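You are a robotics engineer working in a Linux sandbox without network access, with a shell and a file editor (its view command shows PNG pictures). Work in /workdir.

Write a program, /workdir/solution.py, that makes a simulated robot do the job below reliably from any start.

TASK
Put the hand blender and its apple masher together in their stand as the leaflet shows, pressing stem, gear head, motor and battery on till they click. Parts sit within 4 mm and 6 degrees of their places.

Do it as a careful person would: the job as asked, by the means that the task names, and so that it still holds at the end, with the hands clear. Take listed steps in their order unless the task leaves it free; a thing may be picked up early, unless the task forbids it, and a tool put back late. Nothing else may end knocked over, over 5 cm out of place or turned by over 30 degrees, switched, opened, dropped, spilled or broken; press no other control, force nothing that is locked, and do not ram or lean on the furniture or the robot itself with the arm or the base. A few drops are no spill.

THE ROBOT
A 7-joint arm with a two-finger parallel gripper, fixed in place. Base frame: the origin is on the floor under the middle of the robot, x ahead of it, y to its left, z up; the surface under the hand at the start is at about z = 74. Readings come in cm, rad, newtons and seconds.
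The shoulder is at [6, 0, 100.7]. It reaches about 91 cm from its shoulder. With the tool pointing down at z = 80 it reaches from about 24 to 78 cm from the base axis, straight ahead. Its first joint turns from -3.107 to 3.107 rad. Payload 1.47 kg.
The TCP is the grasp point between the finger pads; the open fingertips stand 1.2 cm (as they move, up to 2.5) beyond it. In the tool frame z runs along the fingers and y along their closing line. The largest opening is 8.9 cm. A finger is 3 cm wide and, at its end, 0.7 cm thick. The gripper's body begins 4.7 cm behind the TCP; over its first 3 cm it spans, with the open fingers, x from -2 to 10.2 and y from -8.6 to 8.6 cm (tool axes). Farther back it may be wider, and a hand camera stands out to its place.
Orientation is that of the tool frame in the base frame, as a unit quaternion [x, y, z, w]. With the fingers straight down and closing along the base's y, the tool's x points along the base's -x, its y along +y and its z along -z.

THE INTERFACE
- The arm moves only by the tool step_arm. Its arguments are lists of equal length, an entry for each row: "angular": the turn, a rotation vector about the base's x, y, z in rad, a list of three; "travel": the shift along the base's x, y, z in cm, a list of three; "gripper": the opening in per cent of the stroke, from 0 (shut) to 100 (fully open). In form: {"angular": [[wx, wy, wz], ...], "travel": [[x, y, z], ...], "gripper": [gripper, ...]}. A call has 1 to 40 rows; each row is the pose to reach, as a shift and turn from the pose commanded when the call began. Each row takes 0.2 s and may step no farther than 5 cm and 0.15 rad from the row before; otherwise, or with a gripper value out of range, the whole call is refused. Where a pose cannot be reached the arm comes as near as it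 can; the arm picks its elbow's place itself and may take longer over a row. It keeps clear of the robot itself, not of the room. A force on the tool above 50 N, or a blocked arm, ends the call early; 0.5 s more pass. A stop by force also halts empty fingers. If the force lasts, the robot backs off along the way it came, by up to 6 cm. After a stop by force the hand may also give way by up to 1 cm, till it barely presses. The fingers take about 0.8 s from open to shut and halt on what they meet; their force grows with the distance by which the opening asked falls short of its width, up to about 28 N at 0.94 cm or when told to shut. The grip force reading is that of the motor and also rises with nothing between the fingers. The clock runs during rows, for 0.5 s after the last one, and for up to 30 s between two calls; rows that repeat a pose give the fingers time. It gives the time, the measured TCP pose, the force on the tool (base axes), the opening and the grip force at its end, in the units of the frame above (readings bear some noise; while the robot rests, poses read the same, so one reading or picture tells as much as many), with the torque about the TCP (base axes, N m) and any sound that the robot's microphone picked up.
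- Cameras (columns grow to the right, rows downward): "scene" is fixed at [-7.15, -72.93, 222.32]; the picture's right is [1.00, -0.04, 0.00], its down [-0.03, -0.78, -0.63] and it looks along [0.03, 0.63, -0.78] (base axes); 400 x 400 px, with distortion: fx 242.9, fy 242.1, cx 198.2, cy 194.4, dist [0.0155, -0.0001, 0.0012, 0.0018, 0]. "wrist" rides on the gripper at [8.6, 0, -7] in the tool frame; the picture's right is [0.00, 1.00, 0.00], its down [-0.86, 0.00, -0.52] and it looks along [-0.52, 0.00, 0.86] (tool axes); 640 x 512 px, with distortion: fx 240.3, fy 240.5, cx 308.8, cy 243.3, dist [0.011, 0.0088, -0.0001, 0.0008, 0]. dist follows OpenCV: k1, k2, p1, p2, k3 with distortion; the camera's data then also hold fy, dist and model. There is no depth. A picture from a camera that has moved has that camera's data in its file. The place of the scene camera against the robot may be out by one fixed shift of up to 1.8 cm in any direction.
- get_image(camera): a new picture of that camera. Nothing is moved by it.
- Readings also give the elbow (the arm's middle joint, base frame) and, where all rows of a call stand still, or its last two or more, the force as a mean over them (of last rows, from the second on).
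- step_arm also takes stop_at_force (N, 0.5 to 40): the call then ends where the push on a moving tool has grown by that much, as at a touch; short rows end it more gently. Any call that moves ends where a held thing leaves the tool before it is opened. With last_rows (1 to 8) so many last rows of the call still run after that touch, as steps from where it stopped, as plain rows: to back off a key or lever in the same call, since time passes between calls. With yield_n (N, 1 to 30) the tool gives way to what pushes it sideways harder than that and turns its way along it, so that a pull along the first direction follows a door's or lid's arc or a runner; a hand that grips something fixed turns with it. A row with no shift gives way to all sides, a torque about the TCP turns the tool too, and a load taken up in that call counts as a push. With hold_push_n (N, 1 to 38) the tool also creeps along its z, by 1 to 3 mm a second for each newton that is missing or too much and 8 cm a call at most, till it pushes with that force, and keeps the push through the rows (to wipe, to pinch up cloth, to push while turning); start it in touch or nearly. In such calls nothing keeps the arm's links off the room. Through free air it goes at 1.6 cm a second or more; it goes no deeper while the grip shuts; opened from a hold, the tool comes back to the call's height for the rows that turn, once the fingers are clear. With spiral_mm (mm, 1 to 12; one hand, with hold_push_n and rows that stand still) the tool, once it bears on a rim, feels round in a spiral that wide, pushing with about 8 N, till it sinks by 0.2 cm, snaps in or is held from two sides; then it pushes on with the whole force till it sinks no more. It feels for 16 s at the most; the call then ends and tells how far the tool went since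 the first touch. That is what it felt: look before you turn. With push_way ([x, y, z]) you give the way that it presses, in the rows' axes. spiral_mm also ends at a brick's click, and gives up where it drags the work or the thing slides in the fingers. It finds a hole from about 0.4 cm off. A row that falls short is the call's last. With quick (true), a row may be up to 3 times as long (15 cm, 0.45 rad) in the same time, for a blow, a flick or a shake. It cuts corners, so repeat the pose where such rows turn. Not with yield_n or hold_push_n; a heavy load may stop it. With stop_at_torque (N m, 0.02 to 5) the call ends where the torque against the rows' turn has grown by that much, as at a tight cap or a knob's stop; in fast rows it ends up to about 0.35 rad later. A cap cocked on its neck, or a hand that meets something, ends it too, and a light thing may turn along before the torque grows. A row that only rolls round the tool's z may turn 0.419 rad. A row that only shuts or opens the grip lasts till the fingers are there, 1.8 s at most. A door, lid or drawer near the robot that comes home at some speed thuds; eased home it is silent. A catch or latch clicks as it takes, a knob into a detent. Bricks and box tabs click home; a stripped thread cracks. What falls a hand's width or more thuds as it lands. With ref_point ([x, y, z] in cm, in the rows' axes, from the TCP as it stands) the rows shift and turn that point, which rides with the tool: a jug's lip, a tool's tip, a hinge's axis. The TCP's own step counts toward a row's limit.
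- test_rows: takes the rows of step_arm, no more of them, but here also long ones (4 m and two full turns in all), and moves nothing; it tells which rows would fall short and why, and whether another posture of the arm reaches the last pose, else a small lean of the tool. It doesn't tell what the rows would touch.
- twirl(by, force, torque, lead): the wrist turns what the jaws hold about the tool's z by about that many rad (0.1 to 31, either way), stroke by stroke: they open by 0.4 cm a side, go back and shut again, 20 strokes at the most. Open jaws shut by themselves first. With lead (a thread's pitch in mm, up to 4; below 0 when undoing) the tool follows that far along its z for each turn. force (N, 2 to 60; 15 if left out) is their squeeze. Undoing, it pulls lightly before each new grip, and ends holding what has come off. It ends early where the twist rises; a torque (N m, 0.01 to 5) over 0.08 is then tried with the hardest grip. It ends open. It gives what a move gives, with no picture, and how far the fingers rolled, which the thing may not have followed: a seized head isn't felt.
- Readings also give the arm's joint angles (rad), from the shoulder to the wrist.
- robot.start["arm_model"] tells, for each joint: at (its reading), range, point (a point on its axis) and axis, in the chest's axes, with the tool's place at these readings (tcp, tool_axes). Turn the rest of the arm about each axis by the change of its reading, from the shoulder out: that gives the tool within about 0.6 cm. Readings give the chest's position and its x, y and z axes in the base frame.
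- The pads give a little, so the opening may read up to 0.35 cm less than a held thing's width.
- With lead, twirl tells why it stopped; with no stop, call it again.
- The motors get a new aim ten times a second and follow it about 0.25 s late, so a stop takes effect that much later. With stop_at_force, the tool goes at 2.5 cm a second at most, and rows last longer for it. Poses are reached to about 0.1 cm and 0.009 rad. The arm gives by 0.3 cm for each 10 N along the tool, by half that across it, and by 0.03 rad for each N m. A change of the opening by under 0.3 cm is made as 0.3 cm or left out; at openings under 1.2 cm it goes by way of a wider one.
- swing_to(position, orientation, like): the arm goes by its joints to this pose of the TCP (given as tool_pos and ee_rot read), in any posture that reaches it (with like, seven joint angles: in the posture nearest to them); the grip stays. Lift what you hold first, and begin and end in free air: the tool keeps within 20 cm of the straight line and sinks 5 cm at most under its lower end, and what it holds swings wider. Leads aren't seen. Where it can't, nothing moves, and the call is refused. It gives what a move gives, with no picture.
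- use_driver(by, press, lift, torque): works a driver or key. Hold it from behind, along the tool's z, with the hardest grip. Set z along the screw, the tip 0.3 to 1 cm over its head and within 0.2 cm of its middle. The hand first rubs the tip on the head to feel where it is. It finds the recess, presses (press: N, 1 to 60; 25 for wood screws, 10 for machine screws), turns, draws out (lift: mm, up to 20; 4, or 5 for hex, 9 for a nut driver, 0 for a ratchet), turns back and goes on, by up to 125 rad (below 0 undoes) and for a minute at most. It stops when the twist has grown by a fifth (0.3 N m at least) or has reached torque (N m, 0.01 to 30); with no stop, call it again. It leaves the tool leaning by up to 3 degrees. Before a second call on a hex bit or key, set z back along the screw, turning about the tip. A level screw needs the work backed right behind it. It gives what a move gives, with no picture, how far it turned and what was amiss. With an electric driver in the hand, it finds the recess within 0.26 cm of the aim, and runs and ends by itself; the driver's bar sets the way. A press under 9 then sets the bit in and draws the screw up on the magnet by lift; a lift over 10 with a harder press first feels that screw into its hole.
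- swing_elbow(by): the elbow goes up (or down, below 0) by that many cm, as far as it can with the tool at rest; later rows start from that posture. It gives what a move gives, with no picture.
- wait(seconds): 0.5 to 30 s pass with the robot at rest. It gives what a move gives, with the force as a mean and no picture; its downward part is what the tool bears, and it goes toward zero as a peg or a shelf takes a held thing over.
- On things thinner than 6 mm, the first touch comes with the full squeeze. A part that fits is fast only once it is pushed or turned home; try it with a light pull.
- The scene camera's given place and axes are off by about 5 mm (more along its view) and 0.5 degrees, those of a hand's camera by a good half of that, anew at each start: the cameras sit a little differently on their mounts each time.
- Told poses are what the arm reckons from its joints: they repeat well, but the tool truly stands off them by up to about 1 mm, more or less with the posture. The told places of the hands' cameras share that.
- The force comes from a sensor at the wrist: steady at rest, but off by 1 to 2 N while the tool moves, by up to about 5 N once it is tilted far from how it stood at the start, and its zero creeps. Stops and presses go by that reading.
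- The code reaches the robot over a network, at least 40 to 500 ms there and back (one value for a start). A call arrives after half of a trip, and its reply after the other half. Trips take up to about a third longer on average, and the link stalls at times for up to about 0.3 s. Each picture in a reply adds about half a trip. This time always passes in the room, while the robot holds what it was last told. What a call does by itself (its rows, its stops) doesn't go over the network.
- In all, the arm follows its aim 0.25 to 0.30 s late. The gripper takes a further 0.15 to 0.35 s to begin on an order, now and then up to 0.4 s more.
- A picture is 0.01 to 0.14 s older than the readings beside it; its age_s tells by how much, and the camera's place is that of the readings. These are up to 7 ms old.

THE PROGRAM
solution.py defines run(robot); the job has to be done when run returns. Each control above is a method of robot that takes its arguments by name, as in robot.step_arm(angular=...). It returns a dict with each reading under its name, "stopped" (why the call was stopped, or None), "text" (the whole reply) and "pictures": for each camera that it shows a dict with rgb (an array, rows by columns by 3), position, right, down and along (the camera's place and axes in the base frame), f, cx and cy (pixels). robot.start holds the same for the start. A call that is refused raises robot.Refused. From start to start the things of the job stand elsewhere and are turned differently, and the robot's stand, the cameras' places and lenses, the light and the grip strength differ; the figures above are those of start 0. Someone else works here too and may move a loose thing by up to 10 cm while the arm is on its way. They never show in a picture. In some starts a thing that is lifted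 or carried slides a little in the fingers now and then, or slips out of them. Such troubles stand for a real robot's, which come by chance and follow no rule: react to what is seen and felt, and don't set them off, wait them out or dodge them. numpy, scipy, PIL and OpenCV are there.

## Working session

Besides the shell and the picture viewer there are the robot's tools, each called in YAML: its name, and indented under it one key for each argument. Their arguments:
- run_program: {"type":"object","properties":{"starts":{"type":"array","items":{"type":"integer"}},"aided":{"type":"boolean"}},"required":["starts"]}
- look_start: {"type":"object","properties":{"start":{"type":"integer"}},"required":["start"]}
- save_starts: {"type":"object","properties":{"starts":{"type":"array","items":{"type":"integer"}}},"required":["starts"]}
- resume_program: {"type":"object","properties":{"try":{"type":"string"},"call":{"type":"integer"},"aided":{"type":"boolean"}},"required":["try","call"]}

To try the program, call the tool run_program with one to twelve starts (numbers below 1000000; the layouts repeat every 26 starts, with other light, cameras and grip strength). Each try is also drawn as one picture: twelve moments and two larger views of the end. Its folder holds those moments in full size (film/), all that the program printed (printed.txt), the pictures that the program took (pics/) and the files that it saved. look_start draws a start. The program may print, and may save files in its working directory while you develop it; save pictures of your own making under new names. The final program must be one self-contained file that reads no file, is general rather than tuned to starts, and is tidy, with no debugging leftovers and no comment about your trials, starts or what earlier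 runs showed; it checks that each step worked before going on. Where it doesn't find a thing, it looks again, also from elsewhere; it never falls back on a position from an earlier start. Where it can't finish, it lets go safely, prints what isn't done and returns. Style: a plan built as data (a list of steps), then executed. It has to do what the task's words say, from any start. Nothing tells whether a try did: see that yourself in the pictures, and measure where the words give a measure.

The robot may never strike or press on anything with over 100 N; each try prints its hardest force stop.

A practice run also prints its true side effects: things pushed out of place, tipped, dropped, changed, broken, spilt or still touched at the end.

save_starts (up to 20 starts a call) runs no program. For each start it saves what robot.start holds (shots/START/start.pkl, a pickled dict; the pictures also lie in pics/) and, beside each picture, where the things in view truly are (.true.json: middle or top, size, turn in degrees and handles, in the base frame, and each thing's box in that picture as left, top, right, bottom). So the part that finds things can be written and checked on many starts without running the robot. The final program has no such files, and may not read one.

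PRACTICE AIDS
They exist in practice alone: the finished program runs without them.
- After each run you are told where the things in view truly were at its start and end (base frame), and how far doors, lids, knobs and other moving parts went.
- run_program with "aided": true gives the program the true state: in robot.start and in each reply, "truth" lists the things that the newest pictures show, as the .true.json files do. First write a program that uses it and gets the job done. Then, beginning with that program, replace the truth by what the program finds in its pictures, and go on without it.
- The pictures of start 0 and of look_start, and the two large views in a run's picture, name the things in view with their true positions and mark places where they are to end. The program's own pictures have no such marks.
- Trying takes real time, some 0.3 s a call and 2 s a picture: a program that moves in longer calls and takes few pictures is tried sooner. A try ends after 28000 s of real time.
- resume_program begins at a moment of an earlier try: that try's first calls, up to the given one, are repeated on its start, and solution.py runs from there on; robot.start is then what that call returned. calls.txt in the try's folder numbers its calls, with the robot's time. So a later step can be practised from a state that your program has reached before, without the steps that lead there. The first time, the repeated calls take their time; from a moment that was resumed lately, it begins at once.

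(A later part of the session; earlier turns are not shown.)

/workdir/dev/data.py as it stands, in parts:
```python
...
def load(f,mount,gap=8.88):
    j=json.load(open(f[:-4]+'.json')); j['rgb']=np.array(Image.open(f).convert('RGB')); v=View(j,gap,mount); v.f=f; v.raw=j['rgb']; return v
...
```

```bash
cd /workdir && cat src/f_grasps.py
```

```text
# ---------------------------------------------------------------- grasps

@dataclass(frozen=True)
class Grip:
    height: float  # the place on the part's axis that the pads take
    width: float
    bite: float  # how far the fingertips should reach past that place
    cost: float = 0.0
    firm: bool = True  # whether it serves to seat the part, or only to move it
    fin: float = 0.0  # how far above that place they take a blade instead, when the part lies

    def gap(self, play):
        return min(self.width + play, STROKE)


GRIPS = {
    "cage": [Grip(2.9, 8.0, 1.1), Grip(1.8, 8.0, 1.1, 2), Grip(0.8, 8.0, 1.1, 2)],
    "paddle": [Grip(2.7, 1.8, 0.95), Grip(3.1, 1.8, 0.95, 2), Grip(0.7, 5.3, 0.5, 20, False),
               Grip(0.7, 0.28, 0.9, 22, False, fin=2.3)],
    "stem": [Grip(9.3, 3.8, 1.9), Grip(5.5, 3.25, 1.5, 15, False), Grip(0.8, 8.0, 1.1, 25, False)],
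    "rod": [Grip(7.85, 1.36, 1.0), Grip(4.5, 0.66, 0.4, 20, False), Grip(1.5, 0.66, 0.4, 25, False)],
    "gear head": [Grip(3.2, 4.34, 1.6), Grip(1.4, 4.34, 1.6, 2)],
    "foot": [Grip(12.05, 4.18, 1.9), Grip(5.6, 2.35, 1.5, 15, False), Grip(0.8, 6.0, 1.5, 25, False)],
    "motor": [Grip(8.6, 4.82, 1.7), Grip(10.2, 4.82, 1.7, 4), Grip(5, 4.82, 1.7, 2), Grip(2, 4.82, 1.7, 15, False)],
    "battery": [Grip(3.0, 4.76, 1.4), Grip(1.4, 4.76, 1.4, 2)],
}
AMPLE_PLAY, TIGHT_PLAY = 2.0, 1.0  # of the open fingers round a part
# The leans, in degrees, from which the parts safely drop back on their bases.
RIGHTS_ITSELF = {"cage": 30, "paddle": 30, "stem": 12, "gear head": 18, "foot": 8, "motor": 8, "battery": 18}
# The turns, in degrees, after which the parts that are not round look the same again.
PERIODS = {"paddle": 120, "motor": 360}
PITCHES, UPRIGHT_PITCHES = np.arange(-70, 91, 10) * DEG, np.array([0, 15, 30, 40]) * DEG
SHOVE_PITCHES = np.array([-30, -12, 0, 25, 45]) * DEG
SHUT_TIPS = Box((-1.5, -0.8, fingertip(0) - 0.5), (1.5, 0.8, fingertip(0)))
TURNING_COST = 0.25  # for each rad of heading
# The angles, in degrees, by which a part may have turned between the pads.
SLIGHT_TURNS, SWINGS = spread(-7.5, 7.5, 1.5), np.r_[-88:-12:4, -12:12:1.5, 12:89:4]


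@dataclass(frozen=True)
class Grasp:
    grip: Grip
    pose: np.ndarray
    opening: float
    for_seat: bool  # or else to set the part down elsewhere first


def unwound(headings, points):
    """The same headings, less the whole turns that do not suit the arm at those points."""
    return bearing(points) + wrap(headings - bearing(points))


def headings_at(point, through):
    """Headings all round, one of them the given one."""
    return unwound(through + np.arange(24) * 15 * DEG, point)


def tool_at(pose):
    return Thing("tool", pose[:3], attitude(pose))


def untouchable(kind, button_known):
    """The points of a part that the hand must stay off, with a guard over the motor's button."""
    points = thin(surface_of(kind)[0], 700)
    if kind != "motor":
        return points
    guard = (BAND_RADIUS + 0.3) * circle(72)
    if button_known:
        guard = guard[np.abs(azimuth(guard) + np.pi / 2) < 36 * DEG]
    return np.vstack([points] + [guard + (BUTTON_HEIGHT + z) * UP for z in (-1, 0, 1)])


def grasp_poses(part, grip):
    """The poses in which the tool might take the part, and what speaks against each."""
    if np.sin(part.tilt) < np.sin(8 * DEG):
        headings, offsets = headings_at(part.pos, bearing(part.pos) + 7 * DEG), [0]
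    else:
        headings, offsets = headings_at(part.pos, azimuth(part.rot[:, 2]))[::12], [0, -1.1, 1.1]
    pitches = UPRIGHT_PITCHES if part.tilt < 8 * DEG else PITCHES
    share, offset, heading, pitch = np.array(list(product((1, 0.65, 0.4), offsets, headings, pitches))).T
    place = part.world(about_z(azimuth(part.rot[2])) @ [grip.fin, 0, grip.height])
    poses = np.c_[np.tile(place, (len(share), 1)), heading, pitch]
    on_pad = np.c_[offset, 0 * offset, fingertip(grip.width) - share * grip.bite]
    poses[:, :3] -= np.einsum("nij,nj->ni", attitude(poses), on_pad)
    return poses, grip.cost + 8 * (1 - share) + 3 * np.abs(offset)


def is_clean(in_hand, grip, button_known):
    """Whether nothing but the pads would touch a part that is held like this."""
    points = in_hand.world(untouchable(in_hand.kind, button_known))
    boxes = HAND + finger_boxes(grip.gap(0.3)) + finger_boxes(grip.gap(AMPLE_PLAY))
    return not any(box.contains(points + shift * UP).any() for box in boxes for shift in (0, -0.2))


def holding_poses(in_hand, place, headings, lean=0.0):
    """The tool's poses that bring the held part's underside to a place, its top leaning toward the heading."""
    pitch = wrap(np.arctan2(in_hand.rot[0, 2], -in_hand.rot[2, 2]) - lean)
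    poses = np.c_[np.zeros((len(headings), 3)), headings, np.full(len(headings), pitch)]
    poses[:, :3] = place - attitude(poses) @ in_hand.pos
    return poses


def cheapest(options):
    """The choice that costs least among pairs of a cost and a choice; None if there are none."""
    return min(options, key=itemgetter(0))[1] if options else None


def shunning(poses, failed):
    """A cost for being close to poses that have not worked."""
    return sum(6 * np.exp(-(distance(poses, pose) / 5) ** 2) for pose in failed)


class Planner:
    """Weighs the ways to take a part and to put it down."""

    def __init__(self, arm, terrain):
        self.arm, self.terrain = arm, terrain

    def cost(self, poses, cloud):
        """What speaks against each of the poses."""
        pitch = poses[:, 4]
        cost = np.where((pitch < PITCHES[0]) | (pitch > PITCHES[-1]), np.inf, 1.5 * np.abs(pitch) + pitch ** 2)
        for measure in (partial(self.terrain.tightness, cloud=cloud), self.arm.strain):
            left = np.isfinite(cost)
            if left.any():
                cost[left] += measure(poses[left])
        return cost

    def seating(self, in_hand, grip, start, seat, slack):
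        """The cost, heading and height of release of the best way to bring the held part to its seat."""
        level = tool_at(holding_poses(in_hand, seat.pos, [0.0])[0]).absolute(in_hand)
        as_shown = azimuth(seat.rot[:, 0]) - azimuth(level.rot[:, 0])
        headings = headings_at(seat.pos, as_shown)
        poses = holding_poses(in_hand, seat.pos, headings)
        unlike = np.abs(wrap(headings - as_shown, PERIODS.get(in_hand.kind, 1) * DEG)) > DEG
        turning = 8 * unlike + TURNING_COST * np.abs(headings - start[3])
        cloud = hand_cloud(grip.width, grip.gap(TIGHT_PLAY))
        options = []
        for height in spread(0, slack, 0.6):
            options += zip(self.cost(raised(poses, height), cloud) + turning + 3 * height, headings, repeat(height))
        return min(options)

    def rests(self, kind, near, shun):
        """Ways to leave a part on a free spot of the table, upright or else lying handily.

        Each is a row: the place of its underside, the way it leans, its lean and what speaks against it.
        """
        leans = {FALLEN[kind][0]: 20, 55: 55, **({0: 0, RIGHTS_ITSELF[kind]: 4} if kind in RIGHTS_ITSELF else {})}
        grip, rows = GRIPS[kind][0], []
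        for rank, spot in enumerate(self.terrain.free_spots(near, shun)):
            ways = headings_at(spot, bearing(spot))[::2]
            necks = spot + about_z(ways) @ [grip.height - middle_of(kind)[2], 0, 4]
            regrasps = np.vstack([np.c_[necks, unwound(ways + turned, spot), 0 * ways + pitch]
                                  for turned, pitch in [(0, -40 * DEG), (np.pi, 40 * DEG)]])
            awkward = self.cost(regrasps, hand_cloud(grip.gap(AMPLE_PLAY))).reshape(2, -1).min(0).clip(0, 30)
            for lean, cost in leans.items():
                rot = about_y(lean * DEG)
                shift = np.r_[-(rot @ middle_of(kind))[:2], -(surface_of(kind)[0] @ rot[2]).min() if lean else 0]
                rows.append(np.c_[spot + about_z(ways) @ shift, ways, 0 * ways + lean * DEG,
                                  cost + 0.3 * rank + awkward * (lean > 45)])
        return np.vstack(rows)

    def setting_down(self, in_hand, grip, start, rests):
        """The cost and pose of the best way to bring the held part to one of the rests."""
        places, (ways, leans, costs) = rests[:, :3], rests[:, 3:].T
        poses = np.vstack([holding_poses(in_hand, places, unwound(ways + turned, places), side * leans)
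                           for turned, side in [(0, 1), (np.pi, -1)]])
        costs = self.cost(poses, hand_cloud(grip.width, grip.gap(AMPLE_PLAY))) + np.tile(costs, 2)
        costs += TURNING_COST * np.abs(poses[:, 3] - start[3])
        return costs.min(), poses[costs.argmin()]

    def best_grasp(self, part, button_known, failed, onward, for_seat):
        """The best grasp that is unlike the failed ones; onward gives the cost of putting the part down again."""
        candidates, options = [], []
        for grip in GRIPS[part.kind]:
            if (for_seat and not grip.firm) or (grip.fin and not part.lies):
                continue
            poses, cost = grasp_poses(part, grip)
            cost += TURNING_COST * np.abs(poses[:, 3] - self.arm.pose[3]) + shunning(poses, failed)
            gaps = np.array([grip.gap(AMPLE_PLAY), grip.gap(TIGHT_PLAY)])
            costs = np.array([self.cost(poses, hand_cloud(grip.width, gap)) for gap in gaps]).T
            costs += np.roll([0, 4], len(failed))
            candidates += zip(cost + costs.min(1), repeat(grip), poses, gaps[costs.argmin(1)])
        for cost, grip, pose, gap in sorted(candidates, key=itemgetter(0)):
            if cost >= min(map(itemgetter(0), options), default=np.inf) or len(options) > 60:
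                break
            in_hand = tool_at(pose).relative(part)
            total = cost + onward(in_hand, grip, pose)[0] if is_clean(in_hand, grip, button_known) else np.inf
            if np.isfinite(total):
                options.append((total, Grasp(grip, pose, gap, for_seat)))
        return cheapest(options)

    def strokes(self, part, way, length):
        """Paths on which the shut fingers push the part that way and that far, each as four poses."""
        axes, centre = about_z(way), centre_of(part)
        body = (part.cloud() - centre) @ axes
        asides = spread(body[:, 1].min() - 1, body[:, 1].max() + 1, 1.2)
        aside, heading, pitch = np.array(list(product(asides, way + np.arange(8) * 45 * DEG, SHOVE_PITCHES))).T
        poses = np.c_[np.zeros((len(aside), 3)), unwound(heading, centre), pitch]
        tips = SHUT_TIPS.corners @ attitude(poses).transpose(0, 2, 1) @ axes + np.outer(aside, [0, 1, 0])[:, None]
        low, high = tips.min(1), tips.max(1)
        met = (body[:, 1] > low[:, 1:2] + 0.2) & (body[:, 1] < high[:, 1:2] - 0.2)
        rear = np.where(met, body[:, 0], body[:, 0].max()).min(1)
        poses[:, :3] = centre + np.c_[rear - high[:, 0] - 0.6, aside, TABLE - centre[2] - low[:, 2]] @ axes.T
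        paths = poses[met.mean(1) > 0.12, None] + np.outer(np.linspace(0, length + 1, 4), np.r_[axes[:, 0], 0, 0])
        lift = 0.2 - self.terrain.headroom(paths.reshape(-1, 5), hand_cloud(0))[:, 0].reshape(-1, 4).min(1)
        return raised(paths, lift[:, None])[TABLE + lift < centre[2]]

    def best_shove(self, part, failed):
        """The best path for pushing a hemmed-in part to where it can be taken; None if there is none."""
        options, itself = [], Terrain([part], self.terrain.clutter)
        for way, length in product(azimuth(part.rot[:, 2]) + np.arange(12) * 30 * DEG, (3, 6, 10)):
            ahead, across, _ = about_z(way).T
            if self.terrain.lets_pass(part.cloud() + spread(ahead, length * ahead, 1)[:, None]):
                paths = self.strokes(part, way, length)
                paths = paths[np.isfinite(itself.tightness(paths[:, 0], hand_cloud(0)))]
                costs = (self.cost(paths.reshape(-1, 5), hand_cloud(0)).reshape(-1, 4).max(1)
                         + 3 * np.abs((paths[:, 0, :3] - centre_of(part)) @ across) + shunning(paths[:, 0], failed)
                         + min(self.awkwardness(replace(part, pos=part.pos + length * ahead)) + 0.4 * length, 30))
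                options += [(cost, path) for cost, path in zip(costs, paths) if np.isfinite(cost)]
        return cheapest(options)

    def awkwardness(self, part):
        """The least cost of getting the open fingers round the part."""
        grip = GRIPS[part.kind][0]
        poses, costs = grasp_poses(part, grip)
        return (costs + self.cost(poses, hand_cloud(grip.width, grip.gap(TIGHT_PLAY)))).min()


def clamped(in_hand):
    """Where the closing pads bring a part: its axis goes into the plane midway between them."""
    return Thing(in_hand.kind, in_hand.pos * [1, 0, 1], tipped(in_hand.rot, in_hand.rot[:, 2] * [1, 0, 1]))


def measure_hold(was, grip, views):
    """The pose of a held part in the tool's axes: as it was, unless the views show that it has slid or swung."""
    pads = (fingertip(grip.width) - grip.bite) * UP
    down = was.rot[:, 2] * np.sign(was.rot[2, 2])

    def settled(pos, rot):
        # Short steps keep the fit from wandering along the line of sight, where one picture says little.
        thing = Thing(was.kind, pos, rot)
        for reach in (3, 3, 3, 2, 2, 2):
            fit([thing], views, doubt=(0.02, 0.02, 0.04, 0.003, 0.004, 0.02), reaches=[reach], pivot=pads)
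        return agreement(thing, views), thing

    def slid():
        return [settled(was.pos + z * down, was.rot) for z in spread(-0.9, 2.4, 0.3)]

    def swung(shifts, cants, swings):
        x, z, cant, swing = np.array(list(product(shifts, spread(-1, 2.5, 0.25), cants, swings))).T
        turns = turn(np.c_[cant, swing, 0 * x] * DEG)
        pos, rot = turns @ (was.pos - pads) + pads + np.c_[x, 0 * x, z], turns @ was.rot
        return [settled(pos[i], rot[i]) for i in np.argsort(-resemblance(was.kind, pos, rot, views))[:9:3]]

    nudges = 0.12 * np.vstack([np.zeros(3), np.eye(3), -np.eye(3)])
    match, now = max(settled(was.pos + nudge, was.rot)[0] for nudge in nudges), was
    for explain, enough, margin in [(slid, 0.7, 0.06),
                                    (partial(swung, [-0.3, 0, 0.3], SLIGHT_TURNS, SLIGHT_TURNS), 0.56, 0.1),
                                    (partial(swung, [0], [0], SWINGS), 0.5, 0.13),
                                    (partial(swung, [-0.8, -0.4, 0.4, 0.8], [0], SWINGS), 0.4, 0.15)]:
        if match < enough:
            other = best_of(explain())
            if other[0] > max(match + margin, 0.4):
                match, now = other
    return now
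```

```bash
cd /workdir && cat runs/026_start108/printed.txt; grep -n "" runs/026_start108/calls.txt | sed -n 80,110p | cut -c1-220; ls runs/026_start108
```

```text
gear head: the arm does not reach there
The blender and the masher are assembled.
80:80 213.8 s step_arm
81:81 215.6 s step_arm
82:82 216.0 s get_image
83:83 223.3 s step_arm
84:84 223.8 s get_image
85:85 228.0 s step_arm
86:86 228.4 s get_image
87:87 232.0 s step_arm
88:88 234.5 s step_arm
89:89 238.9 s step_arm
90:90 239.3 s get_image
91:91 246.0 s step_arm
92:92 246.3 s get_image
93:93 249.7 s step_arm
94:94 252.7 s step_arm
95:95 253.8 s step_arm
96:96 256.0 s step_arm
97:97 257.5 s step_arm
98:98 259.9 s step_arm
99:99 260.3 s get_image
100:100 265.7 s step_arm
101:101 266.1 s get_image
102:102 271.5 s step_arm
103:103 271.9 s get_image
104:104 281.4 s step_arm
105:105 285.1 s swing_to
106:106 290.7 s step_arm
107:107 291.1 s get_image
108:108 294.1 s step_arm
109:109 294.6 s get_image
110:110 298.4 s step_arm
calls.txt
film
film.png
pics
printed.txt
solution.py
```

```bash
cd /workdir && cat dev/sol.py dev/ed.py; cat dev/mc2.py | head -60; python3 -c "
import pickle
d=pickle.load(open('dev/layouts.pkl','rb')); print(type(d), len(d)); k=list(d)[0]; print(k, d[k] if isinstance(d,dict) else '')" | cut -c1-600
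```

```text
"""Assembles the hand blender and its apple masher in their stand, as the leaflet shows.

Things are found by matching their shapes to pictures of the wrist camera. PLAN lists the
leaflet's steps; each is a pick, a guarded insertion and a check by touch, sound and sight.
Lengths are in cm, angles in rad, forces in N.
"""
from collections import Counter
from contextlib import suppress
from copy import copy
from dataclasses import dataclass, field, replace
from functools import cached_property, lru_cache, partial
from itertools import pairwise, product, repeat
from operator import itemgetter

import cv2
import numpy as np
from scipy.ndimage import distance_transform_edt, maximum_filter1d
from scipy.spatial.transform import Rotation

TABLE = 74.0
UP = np.array([0.0, 0.0, 1.0])
DEG = np.pi / 180


def turn(vector):
    return Rotation.from_rotvec(vector).as_matrix()


def turn_of(matrix):
    return Rotation.from_matrix(matrix).as_rotvec()


def about_z(angle):
    return turn(np.multiply.outer(angle, UP))


def about_y(angle):
    return turn(np.multiply.outer(angle, [0.0, 1.0, 0.0]))


def tipped(rot, axis):
    """The axes, turned the shortest way till their z lies along axis."""
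    return Rotation.align_vectors([axis], [rot[:, 2]])[0].as_matrix() @ rot


def unit(v):
    return v / np.maximum(np.linalg.norm(v, axis=-1, keepdims=True), 1e-9)


def wrap(angle, period=2 * np.pi):
    return (angle + period / 2) % period - period / 2


def azimuth(v):
    return np.arctan2(v[..., 1], v[..., 0])


def spread(a, b, step):
    """Evenly spaced values from a to b, no farther apart than step."""
    return np.linspace(a, b, int(np.ceil(np.linalg.norm(np.subtract(b, a)) / step - 1e-9)) + 1)


def circle(count):
    a = np.linspace(0, 2 * np.pi, count, endpoint=False)
    return np.c_[np.cos(a), np.sin(a), 0 * a]


# ---------------------------------------------------------------- shapes

class Lathe:
    """A solid of revolution.

    outline: (radius, height, colour up to the next point), from the bottom up.
    rings: (radius, height) of the circles that show as edges.
    bore: (radius, floor height) of a hollow that is open at the top.
    """

    def __init__(self, outline, rings, bore=None, x=0.0):
        self.outline, self.rings, self.bore = outline, rings, bore
        self.at = np.array([x, 0.0, 0.0])
        self.r = np.array([p[0] for p in outline], float)
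        self.z = np.array([p[1] for p in outline]) + 1e-6 * np.arange(len(outline))

    def edges(self, eye):
        """Points and tangents of the rings and of the contour that is seen from eye."""
        eye = eye - self.at
        points, tangents = [], []
        arcs = [(r, z, circle(int(20 + 9 * r))) for r, z in self.rings]
        for k, (r, z, _) in enumerate(self.outline[1:-1]):
            if (r, z) not in self.rings:
                ring = circle(int(20 + 9 * r))
                below, above = (np.diff(self.z)[i] * (ring @ eye - r) > np.diff(self.r)[i] * (eye[2] - z)
                                for i in (k, k + 1))
                arcs.append((r, z, ring[below != above]))
        for r, z, arc in arcs:
            points.append(r * arc + z * UP)
            tangents.append(arc[:, [1, 0, 2]] * [-1, 1, 0])
        for r0, z0, r1, z1 in zip(self.r, self.z, self.r[1:], self.z[1:]):
            cosine = (r0 + (r1 - r0) / (z1 - z0) * (eye[2] - z0)) / (np.hypot(*eye[:2]) + 1e-9)
            if abs(cosine) < 0.97 and z1 - z0 > 0.15:
                for a in azimuth(eye) + np.array([-1, 1]) * np.arccos(cosine):
                    out = np.array([np.cos(a), np.sin(a), 0])
                    line = spread(r0 * out + z0 * UP, r1 * out + z1 * UP, 0.35)
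                    points.append((line[1:] + line[:-1]) / 2)
                    tangents.append(unit(np.diff(line, axis=0)))
        return np.vstack(points) + self.at, np.vstack(tangents)

    def surface(self):
        """Points all over the surface, and their colours."""
        points, colours = [], []
        last = self.outline[-1]
        lid = [(*self.bore, last[2]), (0, self.bore[1])] if self.bore else [(0, last[1])]
        for a, b in zip(self.outline + lid, self.outline[1:] + lid):
            line = spread(a[:2], b[:2], 0.5)
            for r, z in (line[1:] + line[:-1]) / 2:
                ring = circle(int(4 + 12 * r))
                points.append(r * ring + z * UP + self.at)
                colours += [a[2]] * len(ring)
        return np.vstack(points), np.array(colours)

    def hides(self, points, eye):
        p = points - self.at
        ray = unit(eye - points) + 1e-7
        flat = (ray[:, :2] ** 2).sum(1)
        nearest, half = -(p * ray)[:, :2].sum(1) / flat, self.r.max() / np.sqrt(flat)
        ends = (self.z[[0, -1], None] - p[:, 2]) / ray[:, 2]
        first = np.maximum(np.maximum(nearest - half, ends.min(0)), 0.1)
        last = np.minimum(nearest + half, ends.max(0))
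        hidden = last > first
        t = first[hidden, None] + (last - first)[hidden, None] * np.linspace(0, 1, 30) ** 1.5
        q = p[hidden, None] + t[..., None] * ray[hidden, None]
        hidden[hidden] = (np.hypot(q[..., 0], q[..., 1]) < np.interp(q[..., 2], self.z, self.r) - 0.02).any(1)
        if self.bore:
            r, floor = self.bore
            mouth = p + ray * ends[1][:, None]
            hidden &= ~((np.hypot(p[:, 0], p[:, 1]) < self.r[-1] - 0.02) & (p[:, 2] > floor - 0.02)
                        & (np.hypot(mouth[:, 0], mouth[:, 1]) < r + 0.02) & (ray[:, 2] > 0))
        return hidden


class Box:
    """A box between two corners, turned by rot about its thing's origin."""

    def __init__(self, low, high, colour="any", rot=np.eye(3)):
        self.low, self.high = np.minimum(low, high), np.maximum(low, high)
        self.colour, self.rot = colour, rot
        self.corners = np.array(list(product(*zip(self.low, self.high)))) @ rot.T
        self.lines = [spread(self.corners[i], self.corners[i | bit], 0.7)
                      for bit in (1, 2, 4) for i in range(8) if not i & bit]

    def edges(self, eye):
        lines = [line for line in self.lines if len(line) > 2]
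        return (np.vstack([(line[1:] + line[:-1]) / 2 for line in lines]),
                np.vstack([unit(np.diff(line, axis=0)) for line in lines]))

    def surface(self, step=0.5):
        grid = np.stack(np.meshgrid(*map(spread, self.low, self.high, [step] * 3)), -1).reshape(-1, 3)
        grid = grid[((grid == self.low) | (grid == self.high)).any(1)]
        return grid @ self.rot.T, np.array([self.colour] * len(grid))

    def contains(self, points):
        p = points @ self.rot
        return ((p > self.low) & (p < self.high)).all(-1)

    def hides(self, points, eye):
        p, ray = points @ self.rot, (eye - points) @ self.rot + 1e-9
        a, b = (self.low + 0.02 - p) / ray, (self.high - 0.02 - p) / ray
        return np.maximum(np.minimum(a, b).max(1), 0) < np.minimum(np.maximum(a, b).min(1), 1)


BIG_RING, SMALL_RING, PLATE = -5.2, 5.8, 1.4
SHAPES = {
    "stand": [
        Box((-10.9, -5.4, 0), (10.9, 5.4, PLATE), "slate"),
        Lathe([(4.65, PLATE, "slate"), (4.65, 2.6, "slate")], [(4.65, 2.6), (4.15, 2.55)], (4.15, PLATE), BIG_RING),
        Lathe([(3.65, PLATE, "slate"), (3.65, 3.8, "slate")], [(3.65, 3.8), (3.15, 3.75)], (3.15, PLATE), SMALL_RING)],
    "holder": [Box((-5, -2.5, 0), (5, 2.5, 3.2), "wood")],
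    "leaflet": [Box((0, -21, -0.3), (32.4, 21, 0), "paper", about_y(-55 * DEG))],
    "cage": [Lathe([(4, 0, "cream"), (4, 3.6, "cream")], [(4, 0), (4, 3.6), (3.78, 3.6), (0.28, 2)], (3.78, 0.4))],
    "paddle": [Lathe([(0.9, 0, "green"), (0.9, 3.4, "green")], [(0.9, 3.4), (0.5, 3.4)])]
    + [Box((0.8, -0.14, 0), (3.35, 0.14, 1.35), "green", about_z(k * 120 * DEG)) for k in range(3)],
    "stem": [Lathe([(3.65, 0, "cream"), (3.7, 0.6, "cream"), (4, 0.6, "cream"), (4, 0.95, "cream"),
                    (1.66, 2.33, "cream"), (1.3, 3.3, "cream"), (1.9, 8.85, "cream"), (1.9, 9.8, "cream"),
                    (1.4, 9.8, "cream"), (1.4, 11.3, "cream")],
                   [(4, 0.95), (1.9, 9.8), (1.4, 11.3), (0.42, 11.3)])],
    "rod": [Lathe([(0.1, 0, "any"), (0.33, 0.2, "any"), (0.33, 7.27, "black"), (0.68, 7.27, "black"),
                   (0.68, 8.5, "black")], [(0.33, 0.2), (0.68, 7.27), (0.68, 8.5)])],
    "gear head": [Lathe([(2.17, 0, "green"), (2.17, 4.5, "green"), (2.03, 4.68, "green"), (0.65, 4.68, "black"),
                         (0.65, 5.2, "black")], [(2.17, 0), (2.03, 4.68), (0.65, 5.2)])],
    "foot": [Lathe([(2.9, 0, "any"), (3, 0.2, "any"), (3, 1.2, "any"), (2.7, 2.4, "steel"), (1.9, 3.3, "steel"),
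                    (1.05, 4.2, "any"), (1.18, 6.85, "any"), (2.09, 11.45, "any"), (2.09, 12.65, "steel"),
                    (1.4, 12.65, "steel"), (1.4, 14.1, "steel")],
                   [(3, 0.2), (2.09, 12.65), (1.4, 14.1), (0.42, 14.1)])],
    "motor": [Lathe([(2.38, 0, "black"), (2.4, 0.97, "any"), (2.41, 6.62, "black"), (2.41, 10, "any"),
                     (2.38, 10.4, "steel"), (2.23, 10.62, "steel"), (1.56, 10.62, "black"), (1.56, 12, "black")],
                    [(2.38, 0), (2.4, 0.97), (2.41, 6.62), (2.41, 10), (1.56, 10.62), (1.56, 12)])],
    "battery": [Lathe([(2.38, 0, "black"), (2.4, 2, "any"), (2.4, 2.45, "black"), (2.4, 4.1, "black"),
                       (2.22, 4.45, "black"), (1.7, 4.7, "black")],
                      [(2.38, 0), (2.4, 2), (2.4, 2.45), (2.22, 4.45)])],
}


@lru_cache(None)
def surface_of(kind):
    return tuple(map(np.concatenate, zip(*(solid.surface() for solid in SHAPES[kind]))))


@dataclass(eq=False)
class Thing:
    """A shape at a pose; pos is the middle of its underside."""
    kind: str
    pos: np.ndarray
    rot: np.ndarray = field(default_factory=lambda: np.eye(3))

    def world(self, points):
        return np.asarray(points) @ self.rot.T + self.pos

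    def local(self, points):
        return (points - self.pos) @ self.rot

    def relative(self, thing):
        """The other thing, with its pose given in this one's axes."""
        return Thing(thing.kind, self.local(thing.pos), self.rot.T @ thing.rot)

    def absolute(self, thing):
        """The reverse of relative."""
        return Thing(thing.kind, self.world(thing.pos), self.rot @ thing.rot)

    @property
    def tilt(self):
        return np.arccos(np.clip(self.rot[2, 2], -1, 1))

    @property
    def lies(self):
        return abs(self.rot[2, 2]) < 0.5

    def cloud(self):
        return self.world(surface_of(self.kind)[0])

    def hides(self, points, eye):
        points, eye = self.local(points), self.local(eye)
        return np.any([solid.hides(points, eye) for solid in SHAPES[self.kind]], 0)

    def edges(self, eye):
        """Points and tangents of the edges that the thing turns toward eye."""
        points, tangents = map(np.vstack, zip(*(solid.edges(self.local(eye)) for solid in SHAPES[self.kind])))
        points = self.world(points)
        seen = ~self.hides(points, eye)
        return points[seen], tangents[seen] @ self.rot.T


STROKE = 8.9


def fingertip(gap):
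    """How far the fingertips stand beyond the TCP; their linkage swings them forward as they shut."""
    return np.sqrt(5.5 ** 2 - (3.55 - (STROKE - gap) / 2) ** 2) - 3.0


@lru_cache(None)
def finger_boxes(gap):
    tip, y = fingertip(gap), gap / 2
    sections = [(1.5, 0.9, tip - 1.5, tip), (1.5, 1.5, tip - 4, tip - 1.5), (1.9, 4.1, -7.7, tip - 4)]
    return [Box((-half, side * y, back), (half, side * (y + thick), front))
            for side in (-1, 1) for half, thick, back, front in sections]


# ---------------------------------------------------------------- pictures

# Ranges of lightness, greenness and warmth, as log ratios to those of the bare table.
COLOURS = {
    "table": ((-1.2, 0.7), (-0.025, 0.03), (-0.06, 0.12)),
    "black": ((-9, -0.5), (-0.18, -0.02), (-0.16, 0.1)),
    "cream": ((-0.7, 0.9), (-0.12, -0.05), (0.0, 0.16)),
    "steel": ((-0.5, 2), (-0.15, -0.06), (-0.16, 0.02)),
    "green": ((-9, 0.6), (0.1, 0.8), (-0.02, 0.42)),
    "wood": ((-1.1, 0.6), (-0.1, 0.03), (0.33, 0.8)),
    "slate": ((-1.2, 0.1), (-0.15, -0.06), (-0.28, -0.1)),
    "paper": ((-0.2, 0.9), (-0.15, -0.07), (-0.08, 0.08)),
}
COLOUR_BLUR = (0.15, 0.02, 0.04)
DIRECTIONS = 8


class Mount:
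    """What the pictures have shown of the wrist camera itself."""

    def __init__(self):
        self.error = np.zeros(6)  # its shift and turn from its told place, in its own axes
        self.table_hue = None  # greenness and warmth of the bare table


class View:
    """One picture of the wrist camera."""

    def __init__(self, picture, gap, mount):
        self.mount = mount
        self.told_eye = np.array(picture["position"], float)
        self.told_axes = Rotation.from_matrix(np.c_[picture["right"], picture["down"], picture["along"]]).as_matrix()
        self.focal = np.array([picture["f"], picture.get("fy", picture["f"])])
        self.centre = np.array([picture["cx"], picture["cy"]]) - 0.5
        self.dist = picture.get("dist", np.zeros(5))
        self.rgb = cv2.GaussianBlur(np.asarray(picture["rgb"], np.float32), (0, 0), 0.7)
        self.clear = self.past_hand(gap)
        self.exposure = float(self.rgb[self.clear].mean()) / 100

    @property
    def eye(self):
        return self.told_eye + self.told_axes @ self.mount.error[:3]

    @property
    def axes(self):
        return self.told_axes @ turn(self.mount.error[3:])

    def lens(self, c):
        """The pixels of points that are given in the camera's axes."""
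        k1, k2, p1, p2, k3 = self.dist
        depth = np.maximum(c[..., 2], 0.3)
        x, y = np.clip(c[..., 0] / depth, -2.5, 2.5), np.clip(c[..., 1] / depth, -2.5, 2.5)
        r = x * x + y * y
        gain = 1 + r * (k1 + r * (k2 + r * k3)) + 2 * (p1 * y + p2 * x)
        return np.stack([x * gain + p2 * r, y * gain + p1 * r], -1) * self.focal + self.centre

    def project(self, points):
        return self.lens((points - self.eye) @ self.axes)

    def relative_to(self, frame):
        """The same picture, with the camera's place given in the axes of frame."""
        view = copy(self)
        view.told_eye, view.told_axes = frame.local(self.told_eye), frame.rot.T @ self.told_axes
        return view

    def without(self, *things):
        """The same picture, with the things masked out."""
        view, mask = copy(self), self.clear.astype(np.uint8)
        points = np.vstack([thing.cloud() for thing in things])
        radii = 0.5 * self.focal[0] / np.linalg.norm(points - self.eye, axis=1)
        for pixel, radius in zip(self.project(points).astype(int).tolist(), radii):
            cv2.circle(mask, pixel, int(radius), 0, -1)
        view.clear = mask > 0
        return view

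    def sees(self, points, things):
        """Which of the points are in the picture and hidden by none of the things."""
        seen, eye = self.clear[self.index(self.project(points))], self.eye
        for thing in things:
            if seen.any():
                seen[seen] = ~thing.hides(points[seen], eye)
< truncated lines 349-1627 >
..., arm.held_width = name, grasp.grip, clamped(in_hand), arm.gap
        self.bound_for_seat, self.misses = grasp.for_seat, 0

    def roll_free(self, name):
        """Rolls the part that lies between the open fingers a little toward the side with more room."""
        arm, terrain, centre = self.arm, self.scene.terrain(name), centre_of(self.scene.things[name])
        way = max(np.outer([-1, 1], arm.tool.rot[:, 1]), key=lambda way: terrain.room[cells(centre + 5 * way)])
        path = raised(arm.pose, 0.3) + np.outer(range(5), np.r_[way[:2], 0, 0, 0])
        if terrain.room[cells(centre + 4 * way)] > 2 and terrain.headroom(path, self.riding_cloud())[2:, 0].min() > 0:
            arm.follow(path, pace=0.25, stop_at_force=5.0)

    def back_off(self, name, pose):
        """Lifts the hand from a part that it may have disturbed."""
        self.failed_poses.append(pose)
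        self.scene.remove(name)
        self.arm.move([raised(self.arm.pose, 6)], pace=2.0)

    def check_hold(self, view):
        """Measures how the part sits in the fingers, and tells whether it has slid."""
        was, self.in_hand = self.in_hand, measure_hold(self.in_hand, self.grip, [view.relative_to(self.arm.tool)])
        return np.linalg.norm(self.in_hand.pos - was.pos) > 0.1

    # ------------------------------------------------------------ putting it down

    def line_up(self, step):
        """Brings the held part over its seat; tells how far above the seat it is to be let go."""
        arm, scene = self.arm, self.scene
        for _ in range(4):
            seat = self.seat_of(step)
            planner = Planner(arm, scene.terrain())
            cost, heading, release = planner.seating(self.in_hand, self.grip, arm.pose, seat, step.slack)
            if not np.isfinite(cost) or (step.clicks and abs(self.in_hand.rot[1, 2]) > 2.5 * DEG):
                break
            pose = holding_poses(self.in_hand, seat.pos, [heading])[0]
            view = self.view_from_above(seat.pos, raised(pose, step.depth + 2))
            slid = self.check_hold(view)
            self.relocate(step.onto, [self.past_load(view)])
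            place = self.seat_of(step).pos
            if slid or np.linalg.norm(place - seat.pos) > 1:
                continue
            pose = holding_poses(self.in_hand, place, [heading])[0]
            self.travel(raised(pose, step.depth + 0.8))
            if not self.check_hold(self.picture()):
                return release
        self.bound_for_seat = False
        raise Trouble("it cannot be lined up as it is held")

    def press_home(self, step):
        """Presses the lowered part on, unless it has caught too high or met nothing; tells whether it is in."""
        arm, seat = self.arm, self.seat_of(step).pos

        def height():
            return arm.tool.world(self.in_hand.pos)[2] - seat[2]

        def is_in():
            return arm.clicked if step.clicks else height() < step.slack + 0.3

        if -0.8 < height() < (SPIGOT if step.clicks else step.depth) + 0.4:
            for force, spiral in FIRM_PRESSES if step.clicks else LIGHT_PRESSES:
                if not is_in() and height() > (0.3 if spiral else -FINGER_SLIDE):
                    arm.press(force, spiral)
        arm.ease()
        return is_in()

    def insert(self, step):
        """Lowers the held part into its seat, presses it home and lets go."""
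        arm, scene = self.arm, self.scene
        release = self.line_up(step)
        seat, hover = self.seat_of(step).pos, arm.pose
        arm.lower(seat - arm.tool.world(self.in_hand.pos) + (-1 if step.clicks else release or -0.3) * UP)
        if not self.press_home(step):
            self.misses += 1
            self.bound_for_seat = self.misses < 3
            arm.move([raised(arm.pose, hover[2] + 1 - arm.pose[2])], pace=1.0)
            self.check_hold(self.picture())
            self.inspect_stand(step.onto)
            raise Trouble("it does not go in")
        part = stood_up(arm.tool.absolute(self.in_hand))
        self.let_go(TIGHT_PLAY)
        scene.put(step.part, replace(part, pos=np.r_[part.pos[:2], seat[2]]))
        if not scene.confirm(step.part, [self.picture()]) and not arm.clicked:
            scene.remove(step.part)
            raise Trouble("it does not look seated")

    def let_go(self, play):
        """Opens the fingers and lifts them off the part."""
        arm, top = self.arm, top_of(self.arm.tool.absolute(self.in_hand))
        self.scene.last_seen[self.held], self.held = top, None
        arm.set_fingers(self.grip.gap(play))
        arm.move([raised(arm.pose, max(top[2] + 6 - arm.pose[2], 4))] * 2, pace=2.0)

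    def is_home(self, step):
        """Whether the part was last seen in its place, and has clicked if it should."""
        part = self.scene.things[step.part]
        off = max(part.tilt / (4 * DEG), np.linalg.norm((part.pos - self.seat_of(step).pos) / [0.8, 0.8, 0.4]))
        return self.arm.clicked and off < 4 if step.clicks else off < 1

    def set_down(self):
        """Puts the held part on a free spot of the table, upright if that can be done."""
        arm, planner = self.arm, Planner(self.arm, self.scene.terrain())
        rests = planner.rests(self.in_hand.kind, arm.pose[:3], self.hemmed_in)
        self.travel(planner.terrain.above(raised(arm.pose, 1)[None], self.riding_cloud())[0])
        self.check_hold(self.picture())
        for _ in range(3):
            cost, pose = planner.setting_down(self.in_hand, self.grip, arm.pose, rests)
            if not np.isfinite(cost):
                pose = np.r_[rests[0, :3] - (self.riding_cloud() @ arm.tool.rot[2]).min() * UP, arm.angles]
            self.travel(raised(pose, 2))
            if not self.check_hold(self.picture()):
                break
        self.set_down_here()

    def set_down_here(self):
        """Lowers the held part until something bears it, and lets go."""
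        self.arm.lower((TABLE - 1 - self.arm.tool.world(self.riding_cloud())[:, 2].min()) * UP, pace=0.3)
        self.arm.ease()
        self.let_go(AMPLE_PLAY)

    # ------------------------------------------------------------ the whole

    def advance(self, step):
        """Does the next thing that the step needs, in whatever state the parts are."""
        scene = self.scene
        missing = [name for name in (step.onto, self.handled, step.part) if name not in (*scene.things, self.held)]
        if self.held and not self.arm.held_width:
            self.let_go(TIGHT_PLAY)
        elif missing:
            self.seek(missing[0], self.hiding_places(missing[0]))
        elif self.held == step.part and self.bound_for_seat:
            self.insert(step)
        elif self.held:
            self.set_down()
        elif self.is_home(step):
            scene.carriers[step.part] = "stand"
            self.done.append(step.part)
            self.failed_poses = []
        elif self.arm.clicked:
            raise Hopeless(f"The {step.part} has come out of the stand along with what it is fastened to.")
        else:
            self.fetch(step)

    def carry_out(self, plan):
        """Works on the first step that is not done, till none is left."""
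        actions, troubles, clicked = Counter(), Counter(), {}
        while step := next((step for step in plan if step.part not in self.done), None):
            actions[step] += 1
            if actions[step] > ACTIONS_PER_STEP or SAME_TROUBLES in troubles.values() or self.arm.bumps >= BUMPS:
                raise Hopeless(f"The {step.part} could not be put in its place.")
            self.arm.clicked = clicked.get(step, False)
            try:
                self.advance(step)
            except Trouble as trouble:
                print(f"{step.part}: {trouble}")
                troubles[step, str(trouble)] += 1
            clicked[step] = step.clicks and self.arm.clicked

    def withdraw(self):
        """Puts down what is still held and takes the hand away."""
        for put_down in (self.set_down, self.set_down_here):
            with suppress(Trouble):
                if self.arm.held_width:
                    put_down()
        with suppress(Trouble):
            pose = drawn_in(self.arm.pose, 30)
            self.go_near(np.r_[pose[:2], TABLE + 40, pose[3], 0])


def run(robot):
    job = Job(robot)
    try:
        job.survey()
        job.carry_out(PLAN)
    except (Trouble, Hopeless) as trouble:
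        print(trouble)
    job.withdraw()
    left = [f"{step.part} onto {step.onto}" for step in PLAN if step.part not in job.done]
    print("Not done: " + ", ".join(left) if left else "The blender and the masher are assembled.")
import glob
def sub(a,b,n=1):
    hits=[f for f in sorted(glob.glob('/workdir/src/*.py'))+['/workdir/dev/wrap.py'] if a in open(f).read()]
    tot=sum(open(f).read().count(a) for f in hits)
    if tot!=n: print('!! matched',tot,repr(a[:70])); return
    for f in hits:
        s=open(f).read(); open(f,'w').write(s.replace(a,b))
def redef(head,new):
    """replace the def/class starting with head (incl. indentation) up to the next line of same or lower indent"""
    for f in sorted(glob.glob('/workdir/src/*.py')):
        L=open(f).read().split('\n')
        for i,l in enumerate(L):
            if l.startswith(head):
                ind=len(head)-len(head.lstrip()); j=i+1
                while j<len(L) and (not L[j].strip() or len(L[j])-len(L[j].lstrip())>ind): j+=1
                while not L[j-1].strip(): j-=1
                if not new.strip():
                    while j<len(L)-1 and not L[j].strip(): j+=1
                L[i:j]=new.strip('\n').split('\n') if new.strip() else []
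                open(f,'w').write('\n'.join(L)); return
    print('!! no',head)
__name__='x'; exec(open('/workdir/dev/mc.py').read())
bad=[1,6,18,22,43,45,68,83,92,95,98,128,162,172,176]
def real():
    for s,name,th in pickle.load(open('dev/cases.pkl','rb')):
        job,_=case(s); job.scene.things={k:Thing(*t) for k,t in th.items()}; step=[p for p in PLAN if p.part==name][0]
        job.done=[p.part for p in PLAN[:PLAN.index(step)]]; job.scene.carriers={**{n:'holder' for n in RODS if n!=name},**{n:'stand' for n in job.done}}
        yield -s,job,step
ims=[]
for seed,job,step in list(real())+[(s,*case(s)) for s in bad]:
    part=job.scene.things[step.part]; T=job.scene.terrain(step.part); t0=time.time()
    try: g=job.choose_grasp(step.part,step)
    except Trouble: g=None
    if g: print(seed,step.part,g.grip.height,(g.pose[3:]/DEG).round(),g.for_seat,f'{time.time()-t0:.1f}s'); continue
    h=np.clip((T.layers[...,0]-TABLE)*12+60*(T.layers[...,0]>TABLE),0,255).astype('uint8'); im=np.dstack([h,h,np.maximum(h,90*~job.scene.bare).astype('uint8')]); im[cells(part.cloud())]=(255,0,0); im[cells(part.world(GRIPS[part.kind][0].height*UP)+.3*circle(8))]=(255,255,0)
    t0=time.time(); p=Planner(job.arm,T).best_shove(part,[]); print(seed,None if p is None else ((p[0,3:]/DEG).round(),p[0,2].round(1)),f'{time.time()-t0:.1f}s',end='; ')
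    if p is not None:
        for k,q in enumerate(p):
            c=tool_at(q).world(hand_cloud(0)); im[cells(c[c[:,2]<c[:,2].min()+1.5])]=(0,255,255) if k else (0,255,0)
    i,j=cells(centre_of(part)); im=np.pad(im,((70,70),(70,70),(0,0)))[i:i+140,j:j+140][::-1,::-1].copy(); im=cv2.resize(im,(200,200)); cv2.putText(im,f'{seed} {part.kind} {part.pos[0]:.0f}',(2,12),0,.45,(0,255,0)); im[-1]=im[:,-1]=(0,90,0); ims.append(im)
while len(ims)%6: ims.append(0*ims[0])
Image.fromarray(np.vstack([np.hstack(ims[i:i+6]) for i in range(0,len(ims),6)])).save('/tmp/a.png')
<class 'dict'> 26
23 ({'leaflet': ('leaflet', array([82.55504484, -3.69480764, 73.99478268]), array([[ 9.98850328e-01,  4.79370461e-02, -2.47571811e-04],
       [-4.79372073e-02,  9.98850111e-01, -6.92601431e-04],
       [ 2.14085864e-04,  7.03673068e-04,  9.99999730e-01]])), 'stand': ('stand', array([ 63.65157047, -13.09352349,  73.97988921]), array([[-6.47945478e-02,  9.97898623e-01, -7.45930565e-05],
       [-9.97898620e-01, -6.47945552e-02, -1.01936844e-04],
       [-1.06555860e-04,  6.78313564e-05,  9.99999992e-01]])), 'cage': ('cage', array([ 51.01848613, -36.0393147 ,  73.99910066]), array([[ 9.81517025e-01, -1.91374838e-01, -2.45320050e-05],
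       [ 1.91374836e-01,  9.81517023e-01, -7.00597183e-05],
       [ 3.74862478e-05,  6.40699978e-05,  9.99999997e-01]])), 'stem': ('stem', array([ 80.04521332, -36.22662986,  73.977389  ]), array([[ 9.99781726e-01, -2.08908001e-02,  2.73331215e-04],
       [ 2.08908162e-02,  9.99781762e-01, -5.62033345e-05],
       [-2.72097431e-04,  6.19011789e-05,  9.99999961e-01]])), 'gear head': ('gear head', array([50.57834348, -1.91171869, 73.9677806 ]), array([[ 9.99907748e-01, -1.35788312e-02, -3.31408788e-04],
       [ 1.35788861e-02,  9.99907789e-01,  1.63673610e-04],
       [ 3.29155733e-04, -1.68158673e-04,  9.99999932e-01]])), 'holder': ('holder', array([ 47.86896319, -14.9162647 ,  73.98390095]), array([[ 3.31815103e-01, -9.43344426e-01,  1.74920215e-04],
       [ 9.43344437e-01,  3.31815076e-01, -1.67108147e-04],
       [ 9.95993746e-05,  2.20459019e-04,  9.99999971e-01]])), 'motor': ('motor', array([58.84298102,  5.79762072, 74.00627553]), array([[ 9.99684403e-01,  2.51213939e-02, -1.04635058e-04],
       [-2.51214259e-02,  9.99684357e-01, -3.16281913e-04],
       [ 9.66565881e-05,  3.18810678e-04,  9.99999945e-01]])), 'battery': ('battery', array([ 48.94834927, -26.30062625,  73.9829924 ]), array([[ 8.35059839e-01,  5.50159004e-01,  3.68417578e-04],
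       [-5.50159040e-01,  8.35059896e-01, -4.94947638e-06],
       [-3.10373744e-04, -1.98555152e-04,  9.99999932e-01]])), 'paddle': ('paddle', array([ 75.01154617, -10.76720177,  73.99890519]), array([[-5.94386369e-01, -8.04179559e-01, -2.85848076e-04],
       [ 8.04179587e-01, -5.94386232e-01, -4.45893778e-04],
       [ 1.88674501e-04, -4.94906372e-04,  9.99999860e-01]])), 'foot': ('foot', array([68.44185788, 11.74299152, 73.99317376]), array([[ 9.99965437e-01, -8.31377603e-03,  7.27846232e-05],
       [ 8.31377919e-03,  9.99965439e-01, -4.32258148e-05],
       [-7.24227380e-05,  4.38294361e-05,  9.99999996e-01]])), 'first rod': ('rod', array([ 48.86449596, -12.08631494,  74.48419974]), array([[ 3.31815103e-01, -9.43344426e-01,  1.74920215e-04],
       [ 9.43344437e-01,  3.31815076e-01, -1.67108147e-04],
       [ 9.95993746e-05,  2.20459019e-04,  9.99999971e-01]])), 'second rod': ('rod', array([ 46.87360534, -17.74638156,  74.48360214]), array([[ 3.31815103e-01, -9.43344426e-01,  1.74920215e-04],
       [ 9.43344437e-01,  3.31815076e-01, -1.67108147e-04],
       [ 9.95993746e-05,  2.20459019e-04,  9.99999971e-01]]))}, array([[False, False, False, ..., False, False, False],
       [False, False, False, ..., False, False, False],
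       [False, False, False, ..., False, False, False],
       ...,
       [False, False, False, ..., False, False, False],
       [False, False, False, ..., False, False, False],
       [False, False, False, ..., False, False, False]], shape=(461, 641)))
```

```bash
cd /workdir && cat src/e_scene.py
```

```text
# ---------------------------------------------------------------- the scene

TABLE_PATCH = np.array([[24.0, -48.0], [88.0, 52.0]])
MIDDLE_PATCH = np.array([[38.0, -20.0], [68.0, 28.0]])
TABLE_MIDDLE = np.r_[MIDDLE_PATCH.mean(0), TABLE]
BACK_PATCH = np.array([[55.0, -40.0], [110.0, 35.0]])
RODS = {"first rod": (3.0, 0, 0.5), "second rod": (-3.0, 0, 0.5)}  # their places in the holder
# The tilts, in degrees, at which a part comes to rest when it has fallen over.
FALLEN = {"cage": (90, 180), "paddle": (111, 180), "stem": (103,), "rod": (87,), "gear head": (90, 180),
          "foot": (95,), "motor": (90,), "battery": (90, 180)}
LEANING = 45  # the tilt from which the search for a part that leans on something starts
GONE, LIKELY, SURE = 0.15, 0.33, 0.58  # qualities of a match


def patch_around(point, radius):
    return point[:2] + np.array([[-radius], [radius]])


def right_way_round(part, views, others):
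    """Of a part and the same turned end for end, the one that explains more of the edges in the views."""
    rot = part.rot @ about_y(np.pi) @ about_z(np.pi)
    twins = [replace(part), Thing(part.kind, centre_of(part) - rot @ middle_of(part.kind), rot)]
    for twin in twins:
        fit([twin], views, others, ANYHOW, reaches=(4, 3, 3, 2, 2, 2))
    least = 0.8 * quality(twins[0], views, others)
    twins = [twin for twin in twins if quality(twin, views, others) >= least]
    best = max(twins, key=lambda twin: (edge_hits(twin, views, others) - 0.3).sum())
    return stood_up(best) if best.tilt < 3 * DEG else best


def kind_of(name):
    return "rod" if name in RODS else name


def stood_up(thing):
    """The thing made plumb, and set on the table if it is about that low."""
    height = TABLE if thing.pos[2] < TABLE + 0.5 else thing.pos[2]
    return Thing(thing.kind, np.r_[centre_of(thing)[:2], height], about_z(azimuth(thing.rot[:, 0])))


def top_of(thing):
    return np.r_[centre_of(thing)[:2], thing.cloud()[:, 2].max()]


def centre_of(thing):
    return thing.world(middle_of(thing.kind))


class Scene:
    """What is known of the things on the table."""

    def __init__(self):
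        self.things = {}  # by name; neither the held part nor those that are missing
        self.last_seen = {}  # where the tops of things were when they went missing
        self.carriers = {}  # for a part, the stand or holder that it sits in and moves with
        self.bare = np.zeros(MAP.shape[:2], bool)  # where no unknown thing covers the table

    def others(self, name=None):
        return [thing for key, thing in self.things.items() if key != name]

    def terrain(self, *without):
        clutter = widened(widened(self.bare, CELL) == 0, CELL)
        return Terrain([thing for name, thing in self.things.items() if name not in without], clutter)

    def riders(self, name):
        return [rider for rider, carrier in self.carriers.items() if carrier == name]

    def in_holder(self, name):
        return self.things["holder"].absolute(Thing("rod", np.array(RODS[name])))

    def put(self, name, thing):
        for rider in self.riders(name):
            self.things[rider] = thing.absolute(self.things[name].relative(self.things[rider]))
        self.things[name] = thing
        self.bare[cells(thing.cloud()[:, None] + circle(16))] = True

    def remove(self, name):
        self.carriers.pop(name, None)
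        self.last_seen[name] = top_of(self.things[name])
        return self.things.pop(name)

    def note_bare_table(self, views):
        votes = np.zeros(self.bare.shape)
        for view in views:
            where = view.index(view.project(MAP))
            votes += view.without(*self.others()).clear[where] * ((view.likeness[(*where, 0)] > 0.3) - 0.65)
        self.bare |= votes > 0

    def refit(self, name, thing, views):
        thing = replace(thing)
        fit([thing], views, self.others(name))
        return quality(thing, views, self.others(name)), thing

    def confirm(self, name, views, least=LIKELY):
        """Refines the thing's pose, and tells whether the views bear it out."""
        was = self.things[name]
        matches = [self.refit(name, was, views)]
        if matches[0][0] < SURE:  # the fit may have caught on a neighbouring edge
            matches += [self.refit(name, replace(was, pos=was.pos + shift), views) for shift in 0.45 * circle(6)]
        match, thing = best_of(matches)
        if match >= least:
            self.put(name, thing)
        return match >= least

    def find(self, name, views, patch, fallen=False, least=LIKELY, guesses=()):
        """Searches a patch of the table for the thing, and tells whether it is there."""
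        kind, others, terrain = kind_of(name), self.others(name), self.terrain(name, *self.riders(name))

        def ranked(matches):
            return best_first(match for match in matches if terrain.could_bear(match[1]))

        def search_anyhow(poses, count):
            return [self.refit(name, stood_up(thing), views) if thing.tilt < 4 * DEG else (0.95 * match, thing)
                    for match, thing in search(kind, *poses, views, others, ANYHOW, count)]

        found = search(kind, *resting_poses(kind, patch), views, others) if kind != "rod" else []
        if fallen and kind in FALLEN:
            found += search_anyhow(resting_poses(kind, patch, (0, LEANING, *FALLEN[kind]), terrain.height), 6)
            for _, thing in ranked(found)[:2]:
                found += search_anyhow(tumbled_poses(kind, centre_of(thing)), 4)
        expected = [self.refit(name, guess, views) for guess in [self.things.get(name), *guesses] if guess]
        found = [thing for match, thing in best_first(ranked(found) + expected) if match >= least]
        if found:
            self.put(name, right_way_round(found[0], views, others) if fallen and kind in FALLEN else found[0])
        return bool(found)

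    def track(self, name, views):
        """Tells whether the thing is where it was or close by, and notes its place."""
        was = self.things[name]
        found = self.confirm(name, views, SURE) or self.find(name, views, patch_around(was.pos, 12))
        if was.kind not in YAWS:  # a round shape does not show how it is turned about its axis
            self.things[name].rot = tipped(was.rot, self.things[name].rot[:, 2])
        return found

    def review(self, views, fallen=False):
        """Follows up the loose things that should be in plain sight but are not."""
        for name, thing in list(self.things.items()):
            outline = thin(thing.cloud(), 40)
            showing = [view for view in views if view.sees(outline, self.others(name)).mean() > 0.5]
            if name not in self.carriers and showing and self.refit(name, thing, showing)[0] < GONE:
                self.find(name, views, patch_around(centre_of(thing), 13), fallen)


BUTTON_HEIGHT, BAND_RADIUS = 8.3, 2.41


def button_angle(motor, view, others):
    """Where round its axis the view shows the motor's button, a light spot on a dark band; None if it does not."""
    angles = azimuth(motor.local(view.eye)) + np.arange(-50, 51) * DEG

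    def lightness(size, radius):
        """The lightness round a circle on the band at each of the angles, and whether that is in sight."""
        across, up, _ = size * circle(12).T
        around = angles[:, None] + across / BAND_RADIUS
        points = np.dstack([radius * np.cos(around), radius * np.sin(around), 0 * around + BUTTON_HEIGHT + up])
        points = motor.world(points)
        seen = view.sees(points.reshape(-1, 3), [motor, *others]).reshape(around.shape).mean(1) > 0.8
        return np.log(view.sample(view.project(points)).mean(2).clip(0) + 8), seen

    (spot, spot_seen), (band, band_seen) = lightness(0.65, BAND_RADIUS + 0.1), lightness(1.15, BAND_RADIUS)
    contrast = (spot.mean(1) - spot.std(1) - band.mean(1)) * (spot_seen & band_seen)
    return angles[contrast > 0.5 * contrast.max()].mean() if contrast.max() > 0.15 else None
```

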